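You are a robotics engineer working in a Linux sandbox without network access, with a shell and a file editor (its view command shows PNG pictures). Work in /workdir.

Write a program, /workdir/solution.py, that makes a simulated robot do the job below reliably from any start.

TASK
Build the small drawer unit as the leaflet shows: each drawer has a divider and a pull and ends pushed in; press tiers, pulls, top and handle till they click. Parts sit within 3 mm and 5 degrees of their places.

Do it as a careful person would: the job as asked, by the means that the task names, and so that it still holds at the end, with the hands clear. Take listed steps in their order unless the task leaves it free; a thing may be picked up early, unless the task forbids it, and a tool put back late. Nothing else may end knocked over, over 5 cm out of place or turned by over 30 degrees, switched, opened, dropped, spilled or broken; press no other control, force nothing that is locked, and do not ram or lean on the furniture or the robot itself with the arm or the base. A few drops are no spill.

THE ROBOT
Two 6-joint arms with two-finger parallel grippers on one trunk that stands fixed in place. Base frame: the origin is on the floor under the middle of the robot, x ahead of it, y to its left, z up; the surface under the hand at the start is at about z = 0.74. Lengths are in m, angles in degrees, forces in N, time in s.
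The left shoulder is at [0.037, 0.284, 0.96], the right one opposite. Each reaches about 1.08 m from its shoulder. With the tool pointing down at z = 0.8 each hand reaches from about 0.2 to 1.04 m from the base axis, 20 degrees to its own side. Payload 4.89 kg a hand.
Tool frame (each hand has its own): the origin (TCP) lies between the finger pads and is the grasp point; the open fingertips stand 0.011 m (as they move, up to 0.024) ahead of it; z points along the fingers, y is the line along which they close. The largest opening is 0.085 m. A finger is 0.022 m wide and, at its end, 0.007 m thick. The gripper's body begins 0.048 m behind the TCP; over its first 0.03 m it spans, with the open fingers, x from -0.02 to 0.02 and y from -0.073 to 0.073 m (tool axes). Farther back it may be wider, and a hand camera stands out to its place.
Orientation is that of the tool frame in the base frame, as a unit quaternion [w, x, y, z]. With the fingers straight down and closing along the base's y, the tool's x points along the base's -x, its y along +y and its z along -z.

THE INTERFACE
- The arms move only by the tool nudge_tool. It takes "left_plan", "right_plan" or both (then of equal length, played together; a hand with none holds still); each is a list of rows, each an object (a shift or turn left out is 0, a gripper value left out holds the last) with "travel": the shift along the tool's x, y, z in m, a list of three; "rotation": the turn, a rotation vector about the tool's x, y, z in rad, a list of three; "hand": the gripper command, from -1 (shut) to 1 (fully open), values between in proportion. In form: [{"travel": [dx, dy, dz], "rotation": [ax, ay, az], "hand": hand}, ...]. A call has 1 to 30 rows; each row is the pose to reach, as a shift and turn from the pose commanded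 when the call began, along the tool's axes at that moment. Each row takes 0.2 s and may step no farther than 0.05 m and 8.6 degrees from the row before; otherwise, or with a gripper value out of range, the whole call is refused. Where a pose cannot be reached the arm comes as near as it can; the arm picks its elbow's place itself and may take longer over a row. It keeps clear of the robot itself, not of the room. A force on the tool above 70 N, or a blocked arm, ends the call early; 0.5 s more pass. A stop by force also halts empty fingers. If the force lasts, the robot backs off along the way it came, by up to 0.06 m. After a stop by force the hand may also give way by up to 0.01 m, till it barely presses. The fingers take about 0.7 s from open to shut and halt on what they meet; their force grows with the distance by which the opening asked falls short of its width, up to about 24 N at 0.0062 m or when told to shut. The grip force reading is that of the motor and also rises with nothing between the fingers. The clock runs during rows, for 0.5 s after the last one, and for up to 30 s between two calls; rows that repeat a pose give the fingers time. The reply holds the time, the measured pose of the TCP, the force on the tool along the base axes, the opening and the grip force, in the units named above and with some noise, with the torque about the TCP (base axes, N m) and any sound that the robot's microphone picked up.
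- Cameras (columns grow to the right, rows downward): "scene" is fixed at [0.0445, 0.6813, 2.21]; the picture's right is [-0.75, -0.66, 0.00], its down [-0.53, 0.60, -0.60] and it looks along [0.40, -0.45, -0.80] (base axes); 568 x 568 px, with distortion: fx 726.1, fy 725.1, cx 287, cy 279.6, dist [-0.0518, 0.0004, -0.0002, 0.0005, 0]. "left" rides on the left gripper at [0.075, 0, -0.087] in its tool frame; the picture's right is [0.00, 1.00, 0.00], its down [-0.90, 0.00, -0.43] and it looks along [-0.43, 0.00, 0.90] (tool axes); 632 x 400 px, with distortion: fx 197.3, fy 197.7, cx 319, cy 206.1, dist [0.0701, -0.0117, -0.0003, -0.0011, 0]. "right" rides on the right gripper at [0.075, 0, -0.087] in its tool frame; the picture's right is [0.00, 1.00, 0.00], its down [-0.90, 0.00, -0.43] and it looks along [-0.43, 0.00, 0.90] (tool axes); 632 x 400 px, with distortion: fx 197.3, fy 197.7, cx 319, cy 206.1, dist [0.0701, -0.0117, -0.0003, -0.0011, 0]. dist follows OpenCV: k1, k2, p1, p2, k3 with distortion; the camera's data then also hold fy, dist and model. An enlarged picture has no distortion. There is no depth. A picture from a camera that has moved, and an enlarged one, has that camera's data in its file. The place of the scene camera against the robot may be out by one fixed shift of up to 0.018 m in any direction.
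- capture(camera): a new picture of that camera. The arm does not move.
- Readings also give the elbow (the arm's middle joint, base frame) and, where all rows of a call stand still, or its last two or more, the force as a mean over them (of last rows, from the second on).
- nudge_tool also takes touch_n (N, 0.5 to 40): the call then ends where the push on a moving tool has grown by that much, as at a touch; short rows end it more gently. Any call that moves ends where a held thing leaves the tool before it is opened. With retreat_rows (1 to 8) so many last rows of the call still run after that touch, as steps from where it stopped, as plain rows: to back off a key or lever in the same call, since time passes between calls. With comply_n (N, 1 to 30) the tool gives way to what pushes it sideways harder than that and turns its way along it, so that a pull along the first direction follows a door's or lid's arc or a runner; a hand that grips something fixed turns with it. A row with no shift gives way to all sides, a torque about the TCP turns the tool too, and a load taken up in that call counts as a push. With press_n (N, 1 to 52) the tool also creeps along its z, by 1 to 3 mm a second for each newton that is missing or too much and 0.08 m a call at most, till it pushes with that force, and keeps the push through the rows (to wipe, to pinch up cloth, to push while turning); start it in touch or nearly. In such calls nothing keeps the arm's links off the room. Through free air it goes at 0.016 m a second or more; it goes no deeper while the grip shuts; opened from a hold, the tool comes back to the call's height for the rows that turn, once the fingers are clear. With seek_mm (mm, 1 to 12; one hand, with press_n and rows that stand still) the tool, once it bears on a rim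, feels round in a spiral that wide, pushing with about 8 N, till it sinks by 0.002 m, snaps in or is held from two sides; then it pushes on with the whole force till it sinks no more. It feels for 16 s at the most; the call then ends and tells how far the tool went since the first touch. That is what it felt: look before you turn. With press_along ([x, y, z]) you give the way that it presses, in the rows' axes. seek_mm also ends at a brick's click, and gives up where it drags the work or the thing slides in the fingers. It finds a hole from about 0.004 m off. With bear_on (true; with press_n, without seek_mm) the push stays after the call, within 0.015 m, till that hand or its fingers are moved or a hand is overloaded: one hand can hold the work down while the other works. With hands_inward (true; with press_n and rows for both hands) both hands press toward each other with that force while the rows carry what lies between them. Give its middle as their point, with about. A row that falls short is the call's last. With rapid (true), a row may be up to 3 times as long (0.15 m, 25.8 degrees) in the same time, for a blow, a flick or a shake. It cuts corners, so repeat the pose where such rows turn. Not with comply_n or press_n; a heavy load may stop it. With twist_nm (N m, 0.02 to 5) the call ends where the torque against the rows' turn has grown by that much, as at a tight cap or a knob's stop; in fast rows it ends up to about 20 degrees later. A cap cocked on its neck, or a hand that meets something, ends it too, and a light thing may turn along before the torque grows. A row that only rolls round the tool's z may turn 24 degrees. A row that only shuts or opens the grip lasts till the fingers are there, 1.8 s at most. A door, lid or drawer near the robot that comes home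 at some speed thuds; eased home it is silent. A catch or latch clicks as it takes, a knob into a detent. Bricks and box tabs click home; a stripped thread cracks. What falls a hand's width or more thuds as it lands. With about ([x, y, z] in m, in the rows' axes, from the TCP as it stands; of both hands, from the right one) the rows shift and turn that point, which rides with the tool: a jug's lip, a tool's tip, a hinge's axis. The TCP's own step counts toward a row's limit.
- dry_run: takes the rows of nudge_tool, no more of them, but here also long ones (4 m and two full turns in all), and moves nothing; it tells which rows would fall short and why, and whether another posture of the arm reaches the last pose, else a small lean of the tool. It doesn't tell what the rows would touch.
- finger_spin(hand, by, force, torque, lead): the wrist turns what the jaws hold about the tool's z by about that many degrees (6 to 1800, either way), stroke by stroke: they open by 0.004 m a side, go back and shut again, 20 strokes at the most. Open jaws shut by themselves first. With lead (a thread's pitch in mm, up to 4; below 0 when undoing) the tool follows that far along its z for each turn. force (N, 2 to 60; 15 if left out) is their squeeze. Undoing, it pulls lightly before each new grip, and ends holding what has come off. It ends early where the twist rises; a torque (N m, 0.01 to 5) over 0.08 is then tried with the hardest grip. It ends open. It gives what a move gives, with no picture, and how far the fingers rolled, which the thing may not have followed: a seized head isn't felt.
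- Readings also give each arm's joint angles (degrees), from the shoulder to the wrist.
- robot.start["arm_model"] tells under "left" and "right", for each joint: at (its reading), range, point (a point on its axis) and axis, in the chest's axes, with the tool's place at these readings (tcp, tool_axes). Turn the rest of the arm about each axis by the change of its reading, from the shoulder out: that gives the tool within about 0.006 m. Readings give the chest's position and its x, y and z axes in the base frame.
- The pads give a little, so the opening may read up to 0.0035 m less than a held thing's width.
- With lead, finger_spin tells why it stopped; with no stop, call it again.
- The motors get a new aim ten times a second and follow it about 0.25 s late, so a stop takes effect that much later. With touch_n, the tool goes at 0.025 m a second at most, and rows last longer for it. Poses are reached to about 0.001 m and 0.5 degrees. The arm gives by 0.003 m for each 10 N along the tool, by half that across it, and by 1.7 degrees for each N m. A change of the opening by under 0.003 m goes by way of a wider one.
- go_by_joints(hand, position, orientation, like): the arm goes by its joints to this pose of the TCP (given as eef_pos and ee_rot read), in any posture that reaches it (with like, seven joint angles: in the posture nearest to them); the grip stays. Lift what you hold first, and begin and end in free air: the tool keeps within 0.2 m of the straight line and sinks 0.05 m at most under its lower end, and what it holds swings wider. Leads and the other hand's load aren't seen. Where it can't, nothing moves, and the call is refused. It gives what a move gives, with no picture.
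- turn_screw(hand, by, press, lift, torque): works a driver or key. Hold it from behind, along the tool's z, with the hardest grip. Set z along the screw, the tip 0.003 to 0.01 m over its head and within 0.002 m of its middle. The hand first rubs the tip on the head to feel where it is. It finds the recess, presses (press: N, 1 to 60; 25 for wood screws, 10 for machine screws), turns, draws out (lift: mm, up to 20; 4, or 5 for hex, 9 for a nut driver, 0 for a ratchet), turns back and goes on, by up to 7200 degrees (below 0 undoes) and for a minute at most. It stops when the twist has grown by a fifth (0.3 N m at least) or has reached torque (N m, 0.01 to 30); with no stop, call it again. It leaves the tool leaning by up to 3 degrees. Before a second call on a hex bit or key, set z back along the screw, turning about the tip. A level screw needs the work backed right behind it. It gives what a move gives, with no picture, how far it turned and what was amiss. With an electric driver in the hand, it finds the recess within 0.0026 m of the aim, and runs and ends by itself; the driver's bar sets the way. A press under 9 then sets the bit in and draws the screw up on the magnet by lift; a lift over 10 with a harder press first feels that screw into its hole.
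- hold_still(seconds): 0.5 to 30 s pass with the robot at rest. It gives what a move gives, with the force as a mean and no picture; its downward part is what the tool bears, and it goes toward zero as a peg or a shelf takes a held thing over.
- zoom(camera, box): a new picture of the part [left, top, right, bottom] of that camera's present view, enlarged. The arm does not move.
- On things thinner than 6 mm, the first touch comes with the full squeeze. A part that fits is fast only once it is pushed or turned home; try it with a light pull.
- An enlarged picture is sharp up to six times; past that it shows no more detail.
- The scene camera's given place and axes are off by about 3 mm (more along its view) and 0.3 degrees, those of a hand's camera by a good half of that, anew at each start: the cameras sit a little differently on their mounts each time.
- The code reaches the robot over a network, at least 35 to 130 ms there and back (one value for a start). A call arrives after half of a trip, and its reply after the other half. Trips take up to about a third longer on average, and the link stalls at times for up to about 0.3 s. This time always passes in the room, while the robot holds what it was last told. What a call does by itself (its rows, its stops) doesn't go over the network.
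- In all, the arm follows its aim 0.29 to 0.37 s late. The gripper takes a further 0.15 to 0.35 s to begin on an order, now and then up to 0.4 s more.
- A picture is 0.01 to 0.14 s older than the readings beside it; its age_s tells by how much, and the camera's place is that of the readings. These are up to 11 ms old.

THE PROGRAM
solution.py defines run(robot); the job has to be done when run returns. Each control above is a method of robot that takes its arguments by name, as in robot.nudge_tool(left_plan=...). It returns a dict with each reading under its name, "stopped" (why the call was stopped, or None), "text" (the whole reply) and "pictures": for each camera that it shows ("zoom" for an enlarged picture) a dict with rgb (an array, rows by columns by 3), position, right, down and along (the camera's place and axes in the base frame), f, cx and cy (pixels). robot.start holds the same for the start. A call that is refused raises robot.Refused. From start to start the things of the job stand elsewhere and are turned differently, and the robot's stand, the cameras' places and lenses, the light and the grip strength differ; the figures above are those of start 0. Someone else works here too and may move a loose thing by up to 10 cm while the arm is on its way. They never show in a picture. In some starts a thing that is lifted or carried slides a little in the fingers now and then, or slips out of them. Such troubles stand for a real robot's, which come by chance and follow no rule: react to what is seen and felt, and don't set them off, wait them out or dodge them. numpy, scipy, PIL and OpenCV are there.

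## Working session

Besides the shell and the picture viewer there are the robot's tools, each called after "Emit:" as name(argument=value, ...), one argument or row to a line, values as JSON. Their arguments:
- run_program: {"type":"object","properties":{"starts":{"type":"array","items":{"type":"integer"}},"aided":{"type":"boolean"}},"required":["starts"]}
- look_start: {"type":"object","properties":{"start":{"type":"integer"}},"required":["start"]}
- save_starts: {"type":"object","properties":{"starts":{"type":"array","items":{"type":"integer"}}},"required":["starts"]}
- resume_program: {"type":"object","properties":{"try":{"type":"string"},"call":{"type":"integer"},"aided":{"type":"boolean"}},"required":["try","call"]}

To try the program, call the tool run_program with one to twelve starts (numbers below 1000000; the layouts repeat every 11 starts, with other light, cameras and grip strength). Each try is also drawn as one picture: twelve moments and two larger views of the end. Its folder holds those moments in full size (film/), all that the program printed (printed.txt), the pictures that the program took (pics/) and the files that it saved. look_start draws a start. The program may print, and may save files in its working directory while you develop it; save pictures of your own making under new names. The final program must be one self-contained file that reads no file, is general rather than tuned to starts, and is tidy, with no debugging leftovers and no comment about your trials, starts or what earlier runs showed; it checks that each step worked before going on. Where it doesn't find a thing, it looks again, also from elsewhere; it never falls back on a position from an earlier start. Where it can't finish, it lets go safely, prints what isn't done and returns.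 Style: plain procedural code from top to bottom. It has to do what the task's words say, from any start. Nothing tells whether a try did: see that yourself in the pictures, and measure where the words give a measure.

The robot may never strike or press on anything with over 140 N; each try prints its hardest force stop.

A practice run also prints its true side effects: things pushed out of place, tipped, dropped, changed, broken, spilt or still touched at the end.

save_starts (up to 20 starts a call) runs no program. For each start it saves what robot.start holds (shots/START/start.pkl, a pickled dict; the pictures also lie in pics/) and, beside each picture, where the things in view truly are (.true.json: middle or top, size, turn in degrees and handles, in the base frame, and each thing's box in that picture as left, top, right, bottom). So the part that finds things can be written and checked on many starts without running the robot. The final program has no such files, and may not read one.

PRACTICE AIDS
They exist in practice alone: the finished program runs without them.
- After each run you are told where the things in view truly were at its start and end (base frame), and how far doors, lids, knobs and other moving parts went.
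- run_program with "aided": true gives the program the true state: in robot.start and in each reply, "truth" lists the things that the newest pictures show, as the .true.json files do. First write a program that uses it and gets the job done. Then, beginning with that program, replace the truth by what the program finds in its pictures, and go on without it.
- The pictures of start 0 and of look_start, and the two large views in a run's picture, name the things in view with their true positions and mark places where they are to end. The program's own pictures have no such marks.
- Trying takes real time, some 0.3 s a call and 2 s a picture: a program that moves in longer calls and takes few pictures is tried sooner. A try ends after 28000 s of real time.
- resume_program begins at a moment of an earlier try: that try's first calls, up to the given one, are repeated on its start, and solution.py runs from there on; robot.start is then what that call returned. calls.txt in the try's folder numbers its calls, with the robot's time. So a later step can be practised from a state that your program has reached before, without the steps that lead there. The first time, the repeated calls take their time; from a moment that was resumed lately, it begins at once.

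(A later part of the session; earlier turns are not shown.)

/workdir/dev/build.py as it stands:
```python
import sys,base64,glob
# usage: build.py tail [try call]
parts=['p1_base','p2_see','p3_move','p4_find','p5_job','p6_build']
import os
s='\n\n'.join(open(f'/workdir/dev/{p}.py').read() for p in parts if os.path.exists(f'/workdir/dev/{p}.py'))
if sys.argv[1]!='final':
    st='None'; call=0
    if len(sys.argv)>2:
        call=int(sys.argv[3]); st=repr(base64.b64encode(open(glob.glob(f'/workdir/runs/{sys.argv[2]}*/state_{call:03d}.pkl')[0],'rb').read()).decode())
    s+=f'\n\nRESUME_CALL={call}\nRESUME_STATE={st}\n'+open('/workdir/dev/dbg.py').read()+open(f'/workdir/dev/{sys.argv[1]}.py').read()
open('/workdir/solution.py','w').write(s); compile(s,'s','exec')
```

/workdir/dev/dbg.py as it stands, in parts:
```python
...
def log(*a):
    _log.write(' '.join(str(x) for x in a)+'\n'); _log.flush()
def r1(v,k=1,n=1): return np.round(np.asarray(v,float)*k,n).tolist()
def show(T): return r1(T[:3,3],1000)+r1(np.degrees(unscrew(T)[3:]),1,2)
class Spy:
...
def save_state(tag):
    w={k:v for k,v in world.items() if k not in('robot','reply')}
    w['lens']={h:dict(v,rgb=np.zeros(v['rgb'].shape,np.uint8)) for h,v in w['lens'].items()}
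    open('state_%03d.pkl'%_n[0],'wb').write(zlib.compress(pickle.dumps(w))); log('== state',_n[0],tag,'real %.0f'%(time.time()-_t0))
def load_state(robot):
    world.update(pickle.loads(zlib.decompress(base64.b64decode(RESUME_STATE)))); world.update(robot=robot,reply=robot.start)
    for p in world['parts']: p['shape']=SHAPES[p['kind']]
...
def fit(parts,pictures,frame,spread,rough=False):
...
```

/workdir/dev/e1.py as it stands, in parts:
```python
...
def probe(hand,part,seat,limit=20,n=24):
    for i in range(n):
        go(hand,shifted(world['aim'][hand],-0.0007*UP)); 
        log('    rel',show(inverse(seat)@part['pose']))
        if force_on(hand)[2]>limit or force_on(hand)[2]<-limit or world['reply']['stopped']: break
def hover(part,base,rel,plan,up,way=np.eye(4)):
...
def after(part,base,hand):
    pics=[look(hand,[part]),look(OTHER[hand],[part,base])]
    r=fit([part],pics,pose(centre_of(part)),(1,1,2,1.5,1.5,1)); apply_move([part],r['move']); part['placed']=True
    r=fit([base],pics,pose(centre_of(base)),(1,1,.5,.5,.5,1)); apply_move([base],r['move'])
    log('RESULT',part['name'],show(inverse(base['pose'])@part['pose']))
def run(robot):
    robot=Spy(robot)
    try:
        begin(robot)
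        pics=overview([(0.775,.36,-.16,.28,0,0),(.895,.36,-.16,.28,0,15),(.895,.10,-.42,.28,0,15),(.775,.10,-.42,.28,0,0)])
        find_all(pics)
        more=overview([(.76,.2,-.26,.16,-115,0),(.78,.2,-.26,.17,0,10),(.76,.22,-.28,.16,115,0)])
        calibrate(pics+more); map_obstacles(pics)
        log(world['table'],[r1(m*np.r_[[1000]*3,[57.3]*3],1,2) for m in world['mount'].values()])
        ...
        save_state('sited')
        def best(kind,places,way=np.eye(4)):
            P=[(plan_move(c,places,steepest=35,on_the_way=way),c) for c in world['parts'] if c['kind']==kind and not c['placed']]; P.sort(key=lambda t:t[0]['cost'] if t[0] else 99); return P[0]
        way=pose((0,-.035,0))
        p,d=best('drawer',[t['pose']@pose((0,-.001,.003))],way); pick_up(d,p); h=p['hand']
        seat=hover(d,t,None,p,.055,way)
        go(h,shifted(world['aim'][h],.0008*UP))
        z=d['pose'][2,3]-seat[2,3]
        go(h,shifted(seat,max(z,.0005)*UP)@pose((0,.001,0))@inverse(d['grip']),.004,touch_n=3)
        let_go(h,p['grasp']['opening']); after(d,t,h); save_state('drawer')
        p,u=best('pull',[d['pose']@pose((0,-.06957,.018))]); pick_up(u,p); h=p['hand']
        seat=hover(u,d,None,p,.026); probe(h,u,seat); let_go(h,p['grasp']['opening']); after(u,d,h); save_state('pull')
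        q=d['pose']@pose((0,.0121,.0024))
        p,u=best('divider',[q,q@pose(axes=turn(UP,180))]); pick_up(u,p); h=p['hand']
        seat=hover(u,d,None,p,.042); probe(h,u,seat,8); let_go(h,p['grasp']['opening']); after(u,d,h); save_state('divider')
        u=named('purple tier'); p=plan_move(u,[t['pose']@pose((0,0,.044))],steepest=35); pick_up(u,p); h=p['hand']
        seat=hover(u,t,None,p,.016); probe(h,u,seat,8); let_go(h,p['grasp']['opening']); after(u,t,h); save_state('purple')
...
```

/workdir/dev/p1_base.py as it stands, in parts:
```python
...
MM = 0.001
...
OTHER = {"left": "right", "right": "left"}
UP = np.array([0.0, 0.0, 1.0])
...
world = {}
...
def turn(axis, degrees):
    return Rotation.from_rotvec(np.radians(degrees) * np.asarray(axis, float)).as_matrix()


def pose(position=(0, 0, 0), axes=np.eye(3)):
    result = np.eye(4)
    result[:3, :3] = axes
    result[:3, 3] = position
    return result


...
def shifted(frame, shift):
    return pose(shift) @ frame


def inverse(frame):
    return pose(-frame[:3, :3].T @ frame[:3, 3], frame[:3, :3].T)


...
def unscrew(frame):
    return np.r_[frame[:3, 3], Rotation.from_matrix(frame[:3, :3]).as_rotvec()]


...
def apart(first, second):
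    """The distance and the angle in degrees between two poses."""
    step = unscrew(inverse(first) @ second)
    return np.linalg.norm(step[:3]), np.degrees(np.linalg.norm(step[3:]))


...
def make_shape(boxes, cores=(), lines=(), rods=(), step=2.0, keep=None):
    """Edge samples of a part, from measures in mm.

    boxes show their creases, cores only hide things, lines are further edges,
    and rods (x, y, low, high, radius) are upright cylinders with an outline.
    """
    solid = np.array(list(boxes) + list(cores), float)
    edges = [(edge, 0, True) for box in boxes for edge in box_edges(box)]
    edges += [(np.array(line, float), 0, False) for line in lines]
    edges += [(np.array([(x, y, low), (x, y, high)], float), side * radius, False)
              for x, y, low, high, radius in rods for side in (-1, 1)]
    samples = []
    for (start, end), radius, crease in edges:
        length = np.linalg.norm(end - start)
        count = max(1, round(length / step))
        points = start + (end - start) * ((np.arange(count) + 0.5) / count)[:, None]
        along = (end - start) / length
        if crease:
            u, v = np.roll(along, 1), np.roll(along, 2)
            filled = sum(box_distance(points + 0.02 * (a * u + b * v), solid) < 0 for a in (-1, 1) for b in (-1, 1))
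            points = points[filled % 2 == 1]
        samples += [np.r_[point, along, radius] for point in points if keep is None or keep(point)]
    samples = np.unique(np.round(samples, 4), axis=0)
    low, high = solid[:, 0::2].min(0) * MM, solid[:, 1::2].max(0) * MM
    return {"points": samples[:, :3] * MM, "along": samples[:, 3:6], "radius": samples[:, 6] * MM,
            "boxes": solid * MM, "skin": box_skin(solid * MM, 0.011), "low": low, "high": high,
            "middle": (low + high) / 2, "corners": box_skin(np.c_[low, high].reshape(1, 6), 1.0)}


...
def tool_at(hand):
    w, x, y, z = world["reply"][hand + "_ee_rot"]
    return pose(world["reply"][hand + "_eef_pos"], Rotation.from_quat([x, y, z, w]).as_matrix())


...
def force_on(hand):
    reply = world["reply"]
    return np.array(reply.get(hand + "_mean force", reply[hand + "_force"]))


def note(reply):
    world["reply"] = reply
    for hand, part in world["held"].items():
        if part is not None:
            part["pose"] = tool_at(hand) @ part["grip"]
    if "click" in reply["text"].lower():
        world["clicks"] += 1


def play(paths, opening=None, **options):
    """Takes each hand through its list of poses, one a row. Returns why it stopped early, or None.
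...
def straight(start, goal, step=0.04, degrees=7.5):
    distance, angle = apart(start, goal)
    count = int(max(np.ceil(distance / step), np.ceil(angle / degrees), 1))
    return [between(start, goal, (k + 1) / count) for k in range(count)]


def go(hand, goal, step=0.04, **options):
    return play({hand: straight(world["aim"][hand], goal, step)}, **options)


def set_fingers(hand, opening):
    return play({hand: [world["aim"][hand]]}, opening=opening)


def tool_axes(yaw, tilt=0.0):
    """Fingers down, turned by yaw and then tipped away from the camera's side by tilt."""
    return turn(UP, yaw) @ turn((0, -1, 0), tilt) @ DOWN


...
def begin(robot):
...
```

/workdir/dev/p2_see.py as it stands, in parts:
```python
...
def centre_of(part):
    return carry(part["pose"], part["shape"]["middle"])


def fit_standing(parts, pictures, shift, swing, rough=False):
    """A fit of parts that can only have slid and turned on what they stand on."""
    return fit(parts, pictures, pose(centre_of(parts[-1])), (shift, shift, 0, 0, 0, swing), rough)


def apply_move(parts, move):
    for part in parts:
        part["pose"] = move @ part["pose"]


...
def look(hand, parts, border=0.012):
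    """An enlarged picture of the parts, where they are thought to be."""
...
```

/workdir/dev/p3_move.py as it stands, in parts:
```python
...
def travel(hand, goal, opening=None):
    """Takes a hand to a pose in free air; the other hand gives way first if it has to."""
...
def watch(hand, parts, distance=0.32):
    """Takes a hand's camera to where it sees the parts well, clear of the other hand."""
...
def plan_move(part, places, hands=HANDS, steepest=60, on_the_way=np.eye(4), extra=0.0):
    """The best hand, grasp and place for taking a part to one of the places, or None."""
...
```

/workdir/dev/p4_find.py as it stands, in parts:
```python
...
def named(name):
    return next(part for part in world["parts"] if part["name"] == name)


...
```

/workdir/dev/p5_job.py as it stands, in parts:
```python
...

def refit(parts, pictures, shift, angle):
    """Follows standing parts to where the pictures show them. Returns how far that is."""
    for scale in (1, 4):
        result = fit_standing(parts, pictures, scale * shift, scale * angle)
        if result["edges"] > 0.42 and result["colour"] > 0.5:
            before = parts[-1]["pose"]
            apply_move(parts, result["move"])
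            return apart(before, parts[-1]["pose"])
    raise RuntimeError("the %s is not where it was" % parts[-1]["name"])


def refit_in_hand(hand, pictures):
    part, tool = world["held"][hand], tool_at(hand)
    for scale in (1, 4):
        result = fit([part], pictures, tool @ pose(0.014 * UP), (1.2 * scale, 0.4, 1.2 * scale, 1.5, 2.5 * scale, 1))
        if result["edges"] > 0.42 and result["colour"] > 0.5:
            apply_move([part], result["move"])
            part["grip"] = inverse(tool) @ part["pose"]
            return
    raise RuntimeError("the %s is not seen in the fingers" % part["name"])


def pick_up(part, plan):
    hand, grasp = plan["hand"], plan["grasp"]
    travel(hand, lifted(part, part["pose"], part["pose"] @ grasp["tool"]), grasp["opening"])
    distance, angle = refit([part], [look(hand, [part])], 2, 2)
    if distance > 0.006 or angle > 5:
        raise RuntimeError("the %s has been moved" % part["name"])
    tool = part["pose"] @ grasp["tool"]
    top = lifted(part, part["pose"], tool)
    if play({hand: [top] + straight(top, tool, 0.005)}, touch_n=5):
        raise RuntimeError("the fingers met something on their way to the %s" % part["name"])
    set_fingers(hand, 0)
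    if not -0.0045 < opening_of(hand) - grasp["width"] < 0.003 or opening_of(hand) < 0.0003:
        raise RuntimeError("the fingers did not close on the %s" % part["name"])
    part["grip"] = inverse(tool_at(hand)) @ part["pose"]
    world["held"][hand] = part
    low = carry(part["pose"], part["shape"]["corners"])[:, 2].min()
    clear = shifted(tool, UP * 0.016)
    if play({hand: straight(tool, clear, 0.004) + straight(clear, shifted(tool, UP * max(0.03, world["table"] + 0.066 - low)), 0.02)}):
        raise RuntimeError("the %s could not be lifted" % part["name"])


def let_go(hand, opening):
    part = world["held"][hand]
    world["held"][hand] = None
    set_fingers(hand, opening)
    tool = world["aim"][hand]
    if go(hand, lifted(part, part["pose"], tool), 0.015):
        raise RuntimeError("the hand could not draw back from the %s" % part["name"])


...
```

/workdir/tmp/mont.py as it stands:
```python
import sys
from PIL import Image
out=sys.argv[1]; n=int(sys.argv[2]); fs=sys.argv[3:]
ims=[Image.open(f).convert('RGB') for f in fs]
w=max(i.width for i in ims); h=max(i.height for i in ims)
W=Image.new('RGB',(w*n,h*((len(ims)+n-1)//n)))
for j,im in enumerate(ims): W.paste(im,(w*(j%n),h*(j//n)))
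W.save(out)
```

```bash
cd /workdir && python - <<'E'
import re
s=open('dev/p5_job.py').read()
s=s.replace('''    part = world["held"][hand]
    world["held"][hand] = None
    set_fingers(hand, opening)
''','''    part = world["held"][hand]
    if np.linalg.norm(force_on(hand)) > 2.5:
        go(hand, tool_at(hand), 0.004)
    world["held"][hand] = None
    set_fingers(hand, opening)
''')
open('dev/p5_job.py','w').write(s)
e=open('dev/e1.py').read()
head=e[:e.index('def run(robot)')]
open('dev/e3.py','w').write(head+'''def best(kind,places,way=np.eye(4)):
    P=[(plan_move(c,places,steepest=35,on_the_way=way),c) for c in world['parts'] if c['kind']==kind and not c['placed']]; P.sort(key=lambda t:t[0]['cost'] if t[0] else 99); return P[0]
def run(robot):
    robot=Spy(robot)
    try:
        load_state(robot); t=named('grey tier'); d=[p for p in world['parts'] if p['placed'] and p['kind']=='drawer'][0]
        p,u=best('pull',[d['pose']@pose((0,-.06957,.018))]); pick_up(u,p); h=p['hand']
        seat=hover(u,d,None,p,.026); log(world['reply']['text'],[k for k in world['reply']]); let_go(h,p['grasp']['opening']); after(u,d,h); save_state('pull')
        q=d['pose']@pose((0,.0121,.0024))
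        p,u=best('divider',[q,q@pose(axes=turn(UP,180))]); pick_up(u,p); h=p['hand']
        seat=hover(u,d,None,p,.042); probe(h,u,seat,5); let_go(h,p['grasp']['opening']); after(u,d,h); save_state('divider')
        u=named('purple tier'); p=plan_move(u,[t['pose']@pose((0,0,.044))],steepest=35); pick_up(u,p); h=p['hand']; log(show(p['grasp']['tool']))
        seat=hover(u,t,None,p,.016); save_state('purple touch'); probe(h,u,seat,12); let_go(h,p['grasp']['opening']); after(u,t,h); save_state('purple')
    except Exception: log(traceback.format_exc()); print('failed')
''')
E
python dev/build.py e3 011 51
```

```text
(no output)
```

Emit:
resume_program(
  try="011_start5",
  call=51,
)

```text
start 5: the program ran to its end; ended at 118 s after 1 calls; force stops 0; side effects: none; picture: runs/012_start5/film.png
truly, at the start (base frame, m): grey tier middle [0.701, -0.099, 0.765], turned -75.0 degrees; frosted drawer middle [0.689, -0.264, 0.758], turned -91.0 degrees; drawer divider middle [0.84, 0.255, 0.761], turned -109.0 degrees; frosted drawer middle [0.73, -0.409, 0.758], turned -93.0 degrees; drawer divider middle [0.874, 0.244, 0.761], turned -109.0 degrees; frosted drawer middle [0.922, -0.136, 0.758], turned -104.0 degrees; drawer divider middle [0.907, 0.232, 0.761], turned -109.0 degrees; purple tier middle [0.702, 0.262, 0.765], turned 124.0 degrees; yellow tier middle [0.711, 0.077, 0.765], turned -88.0 degrees; top tray middle [0.917, 0.053, 0.748], turned 27.0 degrees; carry handle middle [0.942, 0.22, 0.767], turned -109.0 degrees; drawer pull middle [0.857, -0.347, 0.749], turned -113.0 degrees; drawer pull middle [0.986, -0.263, 0.749], turned 68.0 degrees; drawer pull middle [0.897, -0.282, 0.749], turned -148.0 degrees; boxwood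 sprig middle [0.667, 0.387, 0.771], turned -90.0 degrees; boxwood sprig middle [0.721, 0.387, 0.771], turned -90.0 degrees
truly, at the end (base frame, m): grey tier middle [0.739, -0.06, 0.765], turned -90.0 degrees; frosted drawer middle [0.737, -0.058, 0.802], turned -91.0 degrees; drawer divider middle [0.84, 0.255, 0.761], turned -109.0 degrees; frosted drawer middle [0.73, -0.409, 0.758], turned -93.0 degrees; drawer divider middle [0.874, 0.244, 0.761], turned -109.0 degrees; frosted drawer middle [0.922, -0.136, 0.758], turned -104.0 degrees; drawer divider middle [0.907, 0.232, 0.761], turned -109.0 degrees; purple tier middle [0.702, 0.262, 0.765], turned 124.0 degrees; yellow tier middle [0.711, 0.077, 0.765], turned -88.0 degrees; top tray middle [0.917, 0.053, 0.748], turned 27.0 degrees; carry handle middle [0.942, 0.22, 0.767], turned -109.0 degrees; drawer pull middle [0.857, -0.347, 0.749], turned -113.0 degrees; drawer pull middle [0.986, -0.263, 0.749], turned 68.0 degrees; drawer pull middle [0.897, -0.282, 0.749], turned -148.0 degrees; beech parts holder middle [0.892, 0.237, 0.748], turned -109.0 degrees; yellow grass sprig middle [0.775, 0.387, 0.771], turned -90.0 degrees
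failed
```

```bash
cd /workdir && cat runs/012_start5/log.txt | cut -c1-250; grep -n "#3[3-9]\|#4[0-9]\|#5[0-2]\|== state\|RESULT" runs/011_start5/log.txt | cut -c1-200; diff <(cut -c1-60 runs/012_start5/calls.txt) <(cut -c1-60 runs/011_start5/calls.txt) | head; cat runs/012_start5/calls.txt | tail -5
```

```text
#52 t117.7 r[11] [859.6, -343.6, 874.2] F[-0.2, 0.6, -1.0] o34.8   
Traceback (most recent call last):
  File "solution.py", line 1281, in run
    p,u=best('pull',[d['pose']@pose((0,-.06957,.018))]); pick_up(u,p); h=p['hand']
                                                         ~~~~~~~^^^^^
  File "solution.py", line 1084, in pick_up
    travel(hand, lifted(part, part["pose"], part["pose"] @ grasp["tool"]), grasp["opening"])
    ~~~~~~^^^^^^^^^^^^^^^^^^^^^^^^^^^^^^^^^^^^^^^^^^^^^^^^^^^^^^^^^^^^^^^^^^^^^^^^^^^^^^^^^^
  File "solution.py", line 890, in travel
    raise RuntimeError("the %s hand was stopped on its way: %s" % (hand, stopped))
RuntimeError: the right hand was stopped on its way: the arm fell short

9:== state 21 surveyed real 84
31:== state 33 sited real 125
32:#34 t85.0 r[14] [627.4, -263.3, 832.2] F[-0.2, -0.5, 0.1] o14.1   
34:#36 t88.8 r[14] [627.6, -262.7, 771.4] F[0.3, 0.5, -1.0] o14.1 {'touch_n': 5}  
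35:#37 t90.1 r[1] [627.7, -262.7, 771.2] F[-0.1, 0.1, -0.1] o1.9   
36:#38 t92.6 r[9] [628.4, -262.5, 838.1] F[-0.3, 0.4, -0.9] o1.9   
37:#39 t95.2 r[9] [641.7, -59.2, 828.6] F[-0.3, 0.6, -1.0] o1.9   
39:#40 t100.9 l[23] [783.5, 107.0, 934.3] F[0.8, -0.2, -0.5] o85.3   
41:#41 t103.8 l[11] [791.9, 62.4, 946.8] F[-0.3, -0.1, -0.4] o85.3   
49:#44 t105.7 r[1] [641.6, -59.1, 828.8] F[1.0, 0.0, -0.8] o1.9   
51:#45 t110.5 r[20] [641.2, -59.2, 773.9] F[0.1, -0.1, -0.4] o1.9 {'touch_n': 3} STOP:stopped in row 20 (right hand): the force on the tool changed by as much as was asked; the commanded pose now  
54:#46 t111.4 r[1] [641.1, -59.6, 774.8] F[0.2, -0.2, -1.2] o1.9   
56:#47 t114.2 r[10] [677.6, -60.3, 774.3] F[-0.3, 0.7, -0.9] o1.9 {'touch_n': 3}  
58:#48 t115.9 r[1] [677.6, -60.2, 774.8] F[-0.0, 0.0, -0.4] o12.8   
60:#49 t117.6 r[5] [678.2, -59.2, 833.3] F[0.7, -0.5, -0.4] o12.8   
64:RESULT drawer 1 [0.9, -1.6, 3.4, -0.1, -0.13, -0.03]
65:== state 51 drawer real 185
66:#52 t121.7 r[11] [859.9, -344.0, 833.3] F[0.1, -0.6, -0.1] o34.7   
7,9c7,9
< 7 7.5 s nudge_tool
< 8 7.6 s zoom
< 9 7.7 s zoom
---
> 7 7.6 s nudge_tool
> 8 7.7 s zoom
> 9 7.8 s zoom
14,18c14,18
< 14 37.3 s zoom
48 112.4 s nudge_tool
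49 114.2 s nudge_tool
50 114.2 s zoom
51 114.3 s zoom
52 117.7 s nudge_tool
```

```bash
cd /workdir && cat dev/e2.py; cat runs/010_start5/log.txt | cut -c1-200 | head -80; sed -n 36,64p runs/011_start5/log.txt | cut -c1-200
```

```text
def run(robot):
    robot=Spy(robot); load_state(robot)
    try:
        t=named('yellow tier'); h='left'; _quiet[0]=1
        home=viewing_pose(centre_of(t),0,0,.26)
        def shot(tag):
            p=look(h,[t]); r=fit([t],[p],pose(centre_of(t)),(1,1,1,0,0,.5)); c=centre_of(t)
            cam=p['given']@inverse(pose(CAMERA_AT,CAMERA_AXES))
            log('SHOT',tag,'age',p['age_s'],'cam-cmd',show(inverse(pose(home[:3,3]))@cam@pose(axes=home[:3,:3].T)),'part',r1(carry(r['move'],c)-c,1000,2),round(yaw_of(r['move']),2))
        travel(h,home)
        for name,d in (('+y',(0,-.1,0)),('-y',(0,.1,0)),('+x',(-.1,0,0)),('-z',(0,0,.1))):
            for step in (.04,.01):
                go(h,shifted(home,np.array(d)*(1 if step>.02 else .3))); go(h,home,step)
                shot(name+' %g first'%step)
                if step>.02: shot('again')
                play({h:[home]*3}); shot('after still')
    except Exception: log(traceback.format_exc()); print('failed')
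#1 t2.7 l[10] [774.5, 360.4, 1020.5] F[0.5, 0.6, 0.4] o85.3 r[10] [774.6, -159.4, 1019.0] F[0.2, 0.2, 0.4] o85.1   
Traceback (most recent call last):
  File "solution.py", line 1276, in run
    pics=overview([(0.775,.36,-.16,.28,0,0),(.895,.36,-.16,.28,0,15),(.895,.10,-.42,.28,0,15),(.775,.10,-.42,.28,0,0)])
  File "solution.py", line 1011, in overview
    pictures.append(snap(hand, (lens["cx"] - 190, 0, lens["cx"] + 190, 240)))
                    ~~~~^^^^^^^^^^^^^^^^^^^^^^^^^^^^^^^^^^^^^^^^^^^^^^^^^^^^
  File "solution.py", line 1240, in snap
    p=_snap(hand,box); _meta.append(dict({k:v for k,v in p.items() if k!='rgb'},call=_n[0],parts=[(q['name'],q['pose']) for q in world['parts']])); pickle.dump(_meta,open('meta.pkl','wb')); return p
  File "solution.py", line 380, in snap
    return dict(world["reply"]["pictures"]["zoom"], hand=hand, given=tool_at(hand) @ pose(CAMERA_AT, CAMERA_AXES),
                                                                     ~~~~~~~^^^^^^
  File "solution.py", line 259, in tool_at
    w, x, y, z = world["reply"][hand + "_ee_rot"]
                 ~~~~~~~~~~~~~~^^^^^^^^^^^^^^^^^^
KeyError: 'left_ee_rot'

#38 t92.6 r[9] [628.4, -262.5, 838.1] F[-0.3, 0.4, -0.9] o1.9   
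#39 t95.2 r[9] [641.7, -59.2, 828.6] F[-0.3, 0.6, -1.0] o1.9   
      err [-0.2, 0.3, -0.6] 
#40 t100.9 l[23] [783.5, 107.0, 934.3] F[0.8, -0.2, -0.5] o85.3   
      err [0.3, -0.3, 0.4] 
#41 t103.8 l[11] [791.9, 62.4, 946.8] F[-0.3, -0.1, -0.4] o85.3   
      err [-0.4, -0.7, -0.4] 
  fit5 drawer 1 ['r'] e0.76 c0.99 [348] [-0.2, -0.2, 0.6, 0.02, 0.05, 0.25]
  fit6 grey tier ['r'] e0.71 c0.82 [230] [-0.7, -0.1, 0.0, 0.0, 0.0, 0.13]
  fit7 drawer 1 ['l'] e0.68 c1.00 [501] [-0.7, -0.2, -0.7, -0.36, 0.32, 0.32]
  fit8 grey tier ['l'] e0.57 c0.67 [446] [-0.7, -0.4, 0.0, 0.0, 0.0, -0.32]
  fit9 drawer 1 ['r', 'l'] e0.68 c0.99 [335, 489] [-0.1, -0.0, -0.1, -0.24, 0.12, 0.22]
  fit10 grey tier ['r', 'l'] e0.58 c0.72 [210, 351] [-0.6, -0.1, 0.0, 0.0, 0.0, -0.05]
#44 t105.7 r[1] [641.6, -59.1, 828.8] F[1.0, 0.0, -0.8] o1.9   
      err [0.3, 0.6, -0.3] 
#45 t110.5 r[20] [641.2, -59.2, 773.9] F[0.1, -0.1, -0.4] o1.9 {'touch_n': 3} STOP:stopped in row 20 (right hand): the force on the tool changed by as much as was asked; the commanded pose now  
      err [-0.1, 0.5, -0.1] 
    rel [-0.5, -35.1, -0.2, 0.0, -0.04, 0.01] [-0.07, 0.01, -0.02]
#46 t111.4 r[1] [641.1, -59.6, 774.8] F[0.2, -0.2, -1.2] o1.9   
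      err [-0.2, 0.1, -0.0] 
#47 t114.2 r[10] [677.6, -60.3, 774.3] F[-0.3, 0.7, -0.9] o1.9 {'touch_n': 3}  
      err [0.3, -0.4, -0.6] 
#48 t115.9 r[1] [677.6, -60.2, 774.8] F[-0.0, 0.0, -0.4] o12.8   
      err [0.3, -0.3, -0.1] 
#49 t117.6 r[5] [678.2, -59.2, 833.3] F[0.7, -0.5, -0.4] o12.8   
      err [0.9, 0.7, 0.5] 
  fit11 drawer 1 ['r', 'l'] e0.68 c0.87 [394, 239] [0.4, 0.0, -0.6, -0.01, 0.09, -0.01]
  fit12 grey tier ['r', 'l'] e0.64 c0.66 [411, 456] [2.4, 0.4, -0.7, 0.16, -0.09, 0.03]
RESULT drawer 1 [0.9, -1.6, 3.4, -0.1, -0.13, -0.03]
```

View /workdir/runs/011_start5/fit010.jpg

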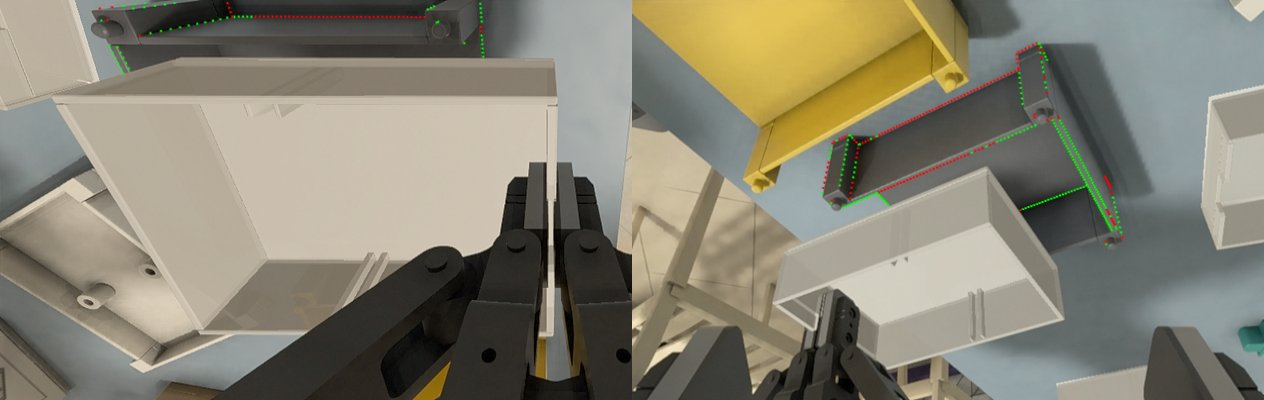

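```bash
cd /workdir && cat > dev/e4.py <<'E'
def run(robot):
    begin(robot); h='right'
    cmd=[tool_at(h)]
    def mv(path,tag,**o):
        steps=[unscrew(inverse(cmd[0])@t) for t in path]
        note(robot.nudge_tool(right_plan=[{"travel":s[:3].tolist(),"rotation":s[3:].tolist()} for s in steps],**o)); cmd[0]=path[-1]
        t=tool_at(h); log(tag,r1(t[:3,3]-cmd[0][:3,3],1000,2),r1(Rotation.from_matrix(t[:3,:3]@cmd[0][:3,:3].T).as_rotvec(),57.3,2))
    H=pose((.66,-.06,.88),tool_axes(0))
    mv(straight(cmd[0],H)+[H],'there')
    for i in range(3): mv([H],'still1')
    mv([H]*10,'still10')
    for i in range(3):
        mv([shifted(H,(0,.0005,0))],'y+.5'); mv([H],'back')
    for i in range(4): mv([shifted(H,(0,.001*(i+1),0))],'y+%d'%(i+1))
    for i in range(3):
        mv(straight(cmd[0],H,.003),'H'); mv(straight(H,shifted(H,-.01*UP),.003),'down10')
    for i in range(6): mv(straight(cmd[0],shifted(H,-.01*(i+1)*UP),.003),'down%d'%(i+1))
    for i in range(2):
        mv(straight(cmd[0],H,.003),'H'); mv(straight(H,shifted(H,-.06*UP),.003),'down60',touch_n=3)
    for i in range(3):
        F=shifted(H,(.1,-.1,0)); mv(straight(cmd[0],F)+[F],'far'); mv(straight(F,H)+[H],'H'); mv([H]*3,'still')
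E
python dev/build.py e4
```

```text
(no output)
```

Emit:
run_program(
  starts=[5],
)

```text
start 5: the program ran to its end; ended at 68 s after 40 calls; force stops 0; side effects: none; picture: runs/013_start5/film.png
truly, at the start (base frame, m): grey tier middle [0.701, -0.099, 0.765], turned -75.0 degrees; frosted drawer middle [0.689, -0.264, 0.758], turned -91.0 degrees; drawer divider middle [0.84, 0.255, 0.761], turned -109.0 degrees; frosted drawer middle [0.73, -0.409, 0.758], turned -93.0 degrees; drawer divider middle [0.874, 0.244, 0.761], turned -109.0 degrees; frosted drawer middle [0.922, -0.136, 0.758], turned -104.0 degrees; drawer divider middle [0.907, 0.232, 0.761], turned -109.0 degrees; purple tier middle [0.702, 0.262, 0.765], turned 124.0 degrees; yellow tier middle [0.711, 0.077, 0.765], turned -88.0 degrees; top tray middle [0.917, 0.053, 0.748], turned 27.0 degrees; carry handle middle [0.942, 0.22, 0.767], turned -109.0 degrees; drawer pull middle [0.857, -0.347, 0.749], turned -113.0 degrees; drawer pull middle [0.986, -0.263, 0.749], turned 68.0 degrees; drawer pull middle [0.897, -0.282, 0.749], turned -148.0 degrees; boxwood sprig middle [0.667, 0.387, 0.771], turned -90.0 degrees; boxwood sprig middle [0.721, 0.387, 0.771], turned -90.0 degrees
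truly, at the end (base frame, m): grey tier middle [0.701, -0.099, 0.765], turned -75.0 degrees; frosted drawer middle [0.689, -0.264, 0.758], turned -91.0 degrees; drawer divider middle [0.84, 0.255, 0.761], turned -109.0 degrees; frosted drawer middle [0.73, -0.409, 0.758], turned -93.0 degrees; drawer divider middle [0.874, 0.244, 0.761], turned -109.0 degrees; frosted drawer middle [0.922, -0.136, 0.758], turned -104.0 degrees; drawer divider middle [0.907, 0.232, 0.761], turned -109.0 degrees; purple tier middle [0.702, 0.262, 0.765], turned 124.0 degrees; yellow tier middle [0.711, 0.077, 0.765], turned -88.0 degrees; top tray middle [0.917, 0.053, 0.748], turned 27.0 degrees; carry handle middle [0.942, 0.22, 0.767], turned -109.0 degrees; drawer pull middle [0.857, -0.347, 0.749], turned -113.0 degrees; drawer pull middle [0.986, -0.263, 0.749], turned 68.0 degrees; drawer pull middle [0.897, -0.282, 0.749], turned -148.0 degrees; boxwood sprig middle [0.667, 0.387, 0.771], turned -90.0 degrees; beech parts holder middle [0.892, 0.237, 0.748], turned -109.0 degrees
```

```bash
cd /workdir && cat runs/013_start5/log.txt
```

```text
there [-0.1, 0.9, 0.5] [0.0, 0.0, 0.0]
still1 [-0.1, 0.8, 0.7] [0.0, 0.0, 0.0]
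still1 [-0.1, 0.8, 0.7] [0.0, 0.0, 0.0]
still1 [-0.1, 0.8, 0.7] [0.0, 0.0, 0.0]
still10 [-0.1, 0.8, 0.7] [0.0, 0.0, 0.0]
y+.5 [-0.1, 0.3, 0.6] [0.0, 0.0, 0.0]
back [-0.1, 0.8, 0.7] [0.0, 0.0, 0.0]
y+.5 [-0.1, 0.0, -0.1] [0.0, 0.0, 0.0]
back [0.0, 0.5, -0.1] [0.0, 0.0, 0.0]
y+.5 [0.0, 0.0, 0.0] [0.0, 0.0, 0.0]
back [0.0, 0.5, 0.0] [0.0, 0.0, 0.0]
y+1 [0.0, -0.5, 0.0] [0.0, 0.0, 0.0]
y+2 [-0.7, -0.4, 0.1] [0.0, 0.0, 0.0]
y+3 [0.0, -0.1, 0.0] [0.0, 0.0, 0.0]
y+4 [-0.2, -0.1, -0.2] [0.0, 0.0, 0.0]
H [0.1, -0.2, -0.1] [0.0, 0.0, 0.0]
down10 [-0.1, 0.1, -0.4] [0.0, 0.0, 0.0]
H [-0.7, 1.0, -0.2] [0.0, 0.0, 0.0]
down10 [-0.2, 0.2, -0.7] [0.0, 0.0, 0.0]
H [0.5, 0.4, -0.1] [0.0, 0.0, 0.0]
down10 [-0.2, -0.5, 0.2] [0.0, 0.0, 0.0]
down1 [-0.3, -0.5, 0.3] [0.0, 0.0, 0.0]
down2 [-0.8, 0.6, -0.2] [0.0, 0.0, 0.0]
down3 [-0.5, 0.1, -0.8] [0.0, 0.0, 0.0]
down4 [-0.2, 0.2, -0.4] [0.0, 0.0, 0.0]
down5 [-0.7, 0.1, -0.6] [0.0, 0.0, 0.0]
down6 [0.4, 1.0, 0.2] [0.0, 0.0, 0.0]
H [-0.6, 0.7, -0.4] [0.0, 0.0, 0.0]
down60 [-0.7, -0.9, 0.1] [0.0, 0.0, 0.0]
H [-0.3, 0.0, 0.0] [0.0, 0.0, 0.0]
down60 [-0.9, -0.2, 0.2] [0.0, 0.0, 0.0]
far [-1.1, -2.4, 1.0] [0.0, 0.0, 0.0]
H [-1.8, -0.3, 0.2] [0.0, 0.0, 0.0]
still [-1.7, -0.4, 0.2] [0.0, 0.0, 0.0]
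far [-0.4, -0.3, 0.8] [0.0, 0.0, 0.0]
H [0.0, 0.3, 1.3] [0.0, 0.0, 0.0]
still [0.0, 0.3, 1.3] [0.0, 0.0, 0.0]
far [-2.3, 0.6, 1.9] [0.0, 0.0, 0.0]
H [-1.6, 1.5, -0.7] [0.0, 0.0, 0.0]
still [-1.4, 1.3, -0.7] [0.0, 0.0, 0.0]
```

```bash
cd /workdir && sed -i 's/    if "click" in reply\["text"\].lower():/    if any(sound in reply["text"].partition("heard:")[2] for sound in ("snap", "click")):/' dev/p1_base.py && cat > dev/p6_build.py <<'E'
# ------------------------------------------------------------------ joining

def built():
    return [part for part in world["parts"] if part["placed"]]


def riders(base):
    """A part of the unit, last, and all that is mounted on it."""
    return sum((riders(part) for part in built() if part["base"] is base), []) + [base]


def follow_unit(base, pictures):
    """Follows the unit, and in it the part that is built on next, to where the pictures show them."""
    frames = [part for part in built() if part["kind"] in ("tier", "tray")]
    for parts, moved in [(frames, built())] + [([base], riders(base))] * (base["kind"] == "drawer"):
        apply_move(moved, locate(parts, pictures, 1.2, 1))
E
python - <<'E'
s=open('/workdir/dev/p5_job.py').read()
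old=s[s.index('def refit(parts'):s.index('def refit_in_hand')]
new='''def locate(parts, pictures, shift, angle):
    """The move that takes standing parts to where the pictures show them."""
    for scale in (1, 4):
        result = fit_standing(parts, pictures, scale * shift, scale * angle)
        if result["edges"] > 0.42 and result["colour"] > 0.5:
            return result["move"]
    raise RuntimeError("the %s is not where it was" % parts[-1]["name"])


def refit(part, pictures):
    """Follows a loose part to where the pictures show it. Returns how far that is."""
    before = part["pose"]
    apply_move([part], locate([part], pictures, 2, 2))
    return apart(before, part["pose"])


'''
s=s.replace(old,new).replace('refit([part], [look(hand, [part])], 2, 2)','refit(part, [look(hand, [part])])')
open('/workdir/dev/p5_job.py','w').write(s)
E
cat > dev/e5.py <<'E'
def best(kind,places,way=np.eye(4)):
    P=[(plan_move(c,places,steepest=35,on_the_way=way),c) for c in world['parts'] if c['kind']==kind and not c['placed']]; P.sort(key=lambda t:t[0]['cost'] if t[0] else 99); return P[0]
def see(part,base,hand):
    pics=[look(hand,[part]),look(OTHER[hand],[part,base])]
    refit_in_hand(hand,pics); follow_unit(base,pics)
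def hover(part,base,plan,start):
    hand=plan['hand']; rel=inverse(base['pose'])@plan['place']
    travel(hand,base['pose']@rel@start@inverse(part['grip']))
    watch(OTHER[hand],[part,base]); see(part,base,hand)
    return rel
def through(hand,part,frames,step=.003,**o):
    path=[]; last=world['aim'][hand]
    for f in frames:
        path+=straight(last,f@inverse(part['grip']),step,2); last=path[-1]
    return play({hand:path},**o)
def trials(hand,part,base,rel,top,low,offs):
    for x,y in offs:
        seat=base['pose']@rel
        through(hand,part,[seat@pose((x*MM,y*MM,top*MM))]); a=show(inverse(seat)@part['pose'])[:3]
        through(hand,part,[seat@pose((x*MM,y*MM,low*MM))],.002,touch_n=3)
        r=inverse(seat)@part['pose']
        log('TRIAL',(x,y),a,'->',show(r),r1(seat[:3,:3].T@force_on(hand)))
        through(hand,part,[shifted(world['aim'][hand]@part['grip'],(top*MM-r[2,3])*UP)])
        if r[2,3]<(low+3)*MM: see(part,base,hand)
def after(part,base,hand):
    pics=[look(hand,[part]),look(OTHER[hand],[part,base])]
    follow_unit(base,pics)
    r=fit([part],pics,pose(centre_of(part)),(1,1,2,1.5,1.5,1)); apply_move([part],r['move']); part['placed']=True; part['base']=base
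    log('RESULT',part['name'],show(inverse(base['pose'])@part['pose']))
def seatit(h,part,base,rel,top):
    for i in range(8):
        seat=base['pose']@rel
        through(h,part,[seat@pose(top*MM*UP)]); through(h,part,[seat@pose(-2*MM*UP)],.002,touch_n=3)
        r=inverse(seat)@part['pose']; log('SEAT',show(r))
        if r[2,3]<.003: return
        through(h,part,[shifted(part['pose'],.003*UP)])
def rolled(x,z,roll,y=-.02):
    return pose((x,y,z),turn((0,1,0),roll))@pose((-.045,0,0))
def run(robot):
    robot=Spy(robot)
    try:
        load_state(robot); t=named('grey tier'); t['base']=None
        p,d=best('drawer',[t['pose']@pose((0,-.001,.003))],pose((0,-.02,0))); pick_up(d,p); h=p['hand']
        rel=hover(d,t,p,pose((0,-.02,.056))); seat=t['pose']@rel
        through(h,d,[seat@f for f in (rolled(.0425,.05,6),rolled(.0425,.036,6),rolled(.046,.036,6),rolled(.046,.036,0),rolled(.045,.03,0),rolled(.045,-.002,0))],touch_n=3)
        log('SEAT',show(inverse(seat)@d['pose']))
        through(h,d,[seat@pose((0,-.019,.001)),seat@pose((0,.001,.001))],touch_n=3)
        let_go(h,p['grasp']['opening']); after(d,t,h); save_state('drawer')
        offs=[(0,2),(0,-2),(2,0),(-2,0),(0,1.2),(0,-1.2),(1.2,0),(-1.2,0)]
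        p,u=best('pull',[d['pose']@pose((0,-.06957,.018))]); pick_up(u,p); h=p['hand']
        rel=hover(u,d,p,pose(.028*UP)); trials(h,u,d,rel,22,5,offs); seatit(h,u,d,rel,22)
        let_go(h,p['grasp']['opening']); after(u,d,h); save_state('pull')
        q=d['pose']@pose((0,.0121,.0024))
        p,u=best('divider',[q,q@pose(axes=turn(UP,180))]); pick_up(u,p); h=p['hand']
        rel=hover(u,d,p,pose(.044*UP)); trials(h,u,d,rel,38,26,offs); seatit(h,u,d,rel,38)
        let_go(h,p['grasp']['opening']); after(u,d,h); save_state('divider')
        u=named('purple tier'); p=plan_move(u,[t['pose']@pose((0,0,.044))],steepest=35); pick_up(u,p); h=p['hand']; log(show(p['grasp']['tool']))
        rel=hover(u,t,p,pose(.018*UP)); save_state('purple hover'); trials(h,u,t,rel,10,3,offs[:4]); seatit(h,u,t,rel,10)
        let_go(h,p['grasp']['opening']); after(u,t,h); save_state('purple')
    except Exception: log(traceback.format_exc()); print('failed')
E
sed -i '/^_follow=follow_aim/,$d' dev/dbg.py; python dev/build.py e5 011 33
```

```text
(no output)
```

Emit:
resume_program(
  try="011_start5",
  call=33,
)

```text
start 5: the program ran to its end; ended at 193 s after 69 calls; force stops 0; side effects: none; picture: runs/014_start5/film.png
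truly, at the start (base frame, m): grey tier middle [0.701, -0.099, 0.765], turned -75.0 degrees; frosted drawer middle [0.689, -0.264, 0.758], turned -91.0 degrees; drawer divider middle [0.84, 0.255, 0.761], turned -109.0 degrees; frosted drawer middle [0.73, -0.409, 0.758], turned -93.0 degrees; drawer divider middle [0.874, 0.244, 0.761], turned -109.0 degrees; frosted drawer middle [0.922, -0.136, 0.758], turned -104.0 degrees; drawer divider middle [0.907, 0.232, 0.761], turned -109.0 degrees; purple tier middle [0.702, 0.262, 0.765], turned 124.0 degrees; yellow tier middle [0.711, 0.077, 0.765], turned -88.0 degrees; top tray middle [0.917, 0.053, 0.748], turned 27.0 degrees; carry handle middle [0.942, 0.22, 0.767], turned -109.0 degrees; drawer pull middle [0.857, -0.347, 0.749], turned -113.0 degrees; drawer pull middle [0.986, -0.263, 0.749], turned 68.0 degrees; drawer pull middle [0.897, -0.282, 0.749], turned -148.0 degrees; boxwood sprig middle [0.667, 0.387, 0.771], turned -90.0 degrees; boxwood sprig middle [0.721, 0.387, 0.771], turned -90.0 degrees
truly, at the end (base frame, m): grey tier middle [0.742, -0.06, 0.765], turned -90.0 degrees; frosted drawer middle [0.741, -0.06, 0.761], turned -91.0 degrees; drawer divider middle [0.84, 0.255, 0.761], turned -109.0 degrees; frosted drawer middle [0.73, -0.409, 0.758], turned -93.0 degrees; drawer divider middle [0.874, 0.244, 0.761], turned -109.0 degrees; frosted drawer middle [0.922, -0.136, 0.758], turned -104.0 degrees; drawer divider middle [0.907, 0.232, 0.761], turned -109.0 degrees; purple tier middle [0.702, 0.262, 0.765], turned 124.0 degrees; yellow tier middle [0.711, 0.077, 0.765], turned -88.0 degrees; top tray middle [0.917, 0.053, 0.748], turned 27.0 degrees; carry handle middle [0.942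, 0.22, 0.767], turned -109.0 degrees; drawer pull middle [0.671, -0.059, 0.77], turned -91.0 degrees; drawer pull middle [0.986, -0.263, 0.749], turned 68.0 degrees; drawer pull middle [0.897, -0.282, 0.749], turned -148.0 degrees; beech parts holder middle [0.892, 0.237, 0.748], turned -109.0 degrees; boxwood sprig middle [0.883, 0.387, 0.771], turned -90.0 degrees
failed
```

```bash
cd /workdir && grep -v "^#\|^  fit" runs/014_start5/log.txt | cut -c1-220; grep "heard" runs/014_start5/log.txt | cut -c1-90,190-260
```

```text
SEAT [0.1, -19.7, 0.2, 0.13, -0.04, 0.04]
RESULT drawer 1 [0.2, -1.4, 3.2, 0.02, -0.11, -0.09]
== state 49 drawer real 130
TRIAL (0, 2) [0.7, 1.9, 20.8] -> [0.5, 2.8, 17.8, 0.17, -0.22, -0.09] [-1.2, -0.0, 1.3]
TRIAL (0, -2) [0.4, -1.0, 22.5] -> [-0.4, -1.6, 4.6, 0.17, -0.22, -0.09] [0.3, 0.2, 0.1]
TRIAL (2, 0) [1.8, 0.7, 21.8] -> [2.4, 0.1, 5.0, 0.04, -0.04, 0.18] [-0.2, -0.6, -0.2]
TRIAL (-2, 0) [-1.6, 0.5, 20.9] -> [-2.7, 0.5, 9.7, -0.01, -0.09, 0.11] [0.4, -0.2, 1.6]
TRIAL (0, 1.2) [0.3, 1.2, 22.8] -> [-0.4, 0.9, 5.1, -0.17, -0.09, 0.11] [1.0, -0.1, -0.2]
TRIAL (0, -1.2) [-0.1, -0.9, 22.1] -> [0.2, -0.9, 4.6, 0.08, -0.03, 0.2] [-1.0, -0.3, 0.0]
TRIAL (1.2, 0) [0.9, 0.5, 22.7] -> [0.4, 0.6, 5.0, -0.17, 0.23, -0.1] [0.5, 0.4, -0.3]
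TRIAL (-1.2, 0) [-1.2, 0.1, 22.2] -> [-1.3, 0.3, 5.5, -0.26, 0.24, 0.04] [0.4, -0.5, -0.1]
SEAT [-0.0, 0.9, -0.2, -0.06, 0.09, 0.05]
RESULT pull 1 [0.9, -69.6, 18.2, -0.27, 0.5, 0.0]
== state 100 pull real 257
Traceback (most recent call last):
  File "solution.py", line 1320, in run
    p,u=best('divider',[q,q@pose(axes=turn(UP,180))]); pick_up(u,p); h=p['hand']
                                                       ~~~~~~~^^^^^
  File "solution.py", line 1090, in pick_up
    distance, angle = refit(part, [look(hand, [part])])
                      ~~~~~^^^^^^^^^^^^^^^^^^^^^^^^^^^^
  File "solution.py", line 1072, in refit
    apply_move([part], locate([part], pictures, 2, 2))
                       ~~~~~~^^^^^^^^^^^^^^^^^^^^^^^^
  File "solution.py", line 1066, in locate
    raise RuntimeError("the %s is not where it was" % parts[-1]["name"])
RuntimeError: the divider 3 is not where it was

#96 t186.6 r[12] [671.2, -58.2, 789.4] F[-0.5, 0.3, 0.6] o24.2 {'touch_n': 3} STOP:stoppednow  heard: snap
```

```bash
cd /workdir && tail -16 runs/014_start5/log.txt | head -5 | cut -c1-200; ls runs/014_start5/fit*.jpg | tail -2; python tmp/mont.py tmp/a.png 2 $(ls runs/014_start5/fit*.jpg | tail -2)
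```

```text
  fit31 divider 3 ['l'] e0.00 c0.00 [] [0.0, 0.0, 0.0, 0.0, 0.0, 0.0]
  fit32 divider 3 ['l'] e0.00 c0.00 [] [0.0, 0.0, 0.0, 0.0, 0.0, 0.0]
Traceback (most recent call last):
  File "solution.py", line 1320, in run
    p,u=best('divider',[q,q@pose(axes=turn(UP,180))]); pick_up(u,p); h=p['hand']
runs/014_start5/fit031.jpg
runs/014_start5/fit032.jpg
```

View /workdir/tmp/a.png

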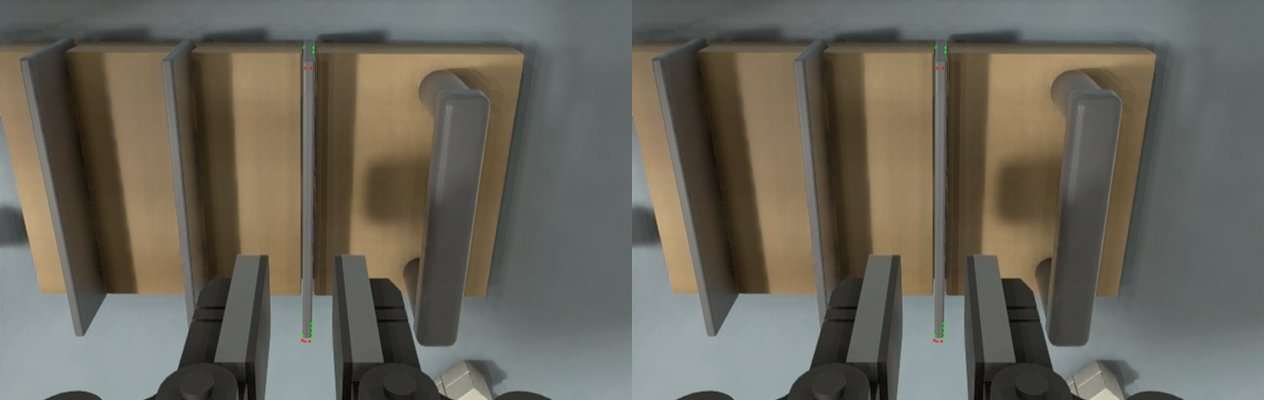

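```bash
cd /workdir && python - <<'E'
s=open('dev/p1_base.py').read()
s=s.replace("samples = np.unique(np.round(samples, 4), axis=0)","samples = np.random.default_rng(0).permutation(np.unique(np.round(samples, 4), axis=0))")
open('dev/p1_base.py','w').write(s)
s=open('dev/e5.py').read()
s=s.replace("trials(h,u,d,rel,22,5,offs); ","")
open('dev/e5.py','w').write(s)
E
python dev/build.py e5 011 33
```

```text
(no output)
```

Emit:
resume_program(
  try="011_start5",
  call=33,
)

```text
start 5: the program ran to its end; ended at 253 s after 105 calls; force stops 0; side effects: none; picture: runs/015_start5/film.png
truly, at the start (base frame, m): grey tier middle [0.701, -0.099, 0.765], turned -75.0 degrees; frosted drawer middle [0.689, -0.264, 0.758], turned -91.0 degrees; drawer divider middle [0.84, 0.255, 0.761], turned -109.0 degrees; frosted drawer middle [0.73, -0.409, 0.758], turned -93.0 degrees; drawer divider middle [0.874, 0.244, 0.761], turned -109.0 degrees; frosted drawer middle [0.922, -0.136, 0.758], turned -104.0 degrees; drawer divider middle [0.907, 0.232, 0.761], turned -109.0 degrees; purple tier middle [0.702, 0.262, 0.765], turned 124.0 degrees; yellow tier middle [0.711, 0.077, 0.765], turned -88.0 degrees; top tray middle [0.917, 0.053, 0.748], turned 27.0 degrees; carry handle middle [0.942, 0.22, 0.767], turned -109.0 degrees; drawer pull middle [0.857, -0.347, 0.749], turned -113.0 degrees; drawer pull middle [0.986, -0.263, 0.749], turned 68.0 degrees; drawer pull middle [0.897, -0.282, 0.749], turned -148.0 degrees; boxwood sprig middle [0.667, 0.387, 0.771], turned -90.0 degrees; boxwood sprig middle [0.721, 0.387, 0.771], turned -90.0 degrees
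truly, at the end (base frame, m): grey tier middle [0.745, -0.061, 0.765], turned -90.0 degrees; frosted drawer middle [0.744, -0.062, 0.761], turned -90.0 degrees; drawer divider middle [0.842, 0.255, 0.761], turned -109.0 degrees; drawer divider middle [0.875, 0.243, 0.761], turned -109.0 degrees; frosted drawer middle [0.922, -0.136, 0.758], turned -104.0 degrees; drawer divider middle [0.756, -0.063, 0.761], turned -89.0 degrees; purple tier middle [0.745, -0.061, 0.81], turned -90.0 degrees; yellow tier middle [0.711, 0.077, 0.765], turned -88.0 degrees; top tray middle [0.917, 0.053, 0.748], turned 27.0 degrees; carry handle middle [0.943, 0.22, 0.767], turned -109.0 degrees; drawer pull middle [0.674, -0.063, 0.77], turned -90.0 degrees; drawer pull middle [0.986, -0.263, 0.749], turned 68.0 degrees; drawer pull middle [0.897, -0.282, 0.749], turned -148.0 degrees; beech parts holder middle [0.894, 0.237, 0.748], turned -109.0 degrees; leaflet middle [1.136, -0.023, 0.873], turned -89.0 degrees; yellow grass sprig middle [0.775, 0.387, 0.771], turned -90.0 degrees
```

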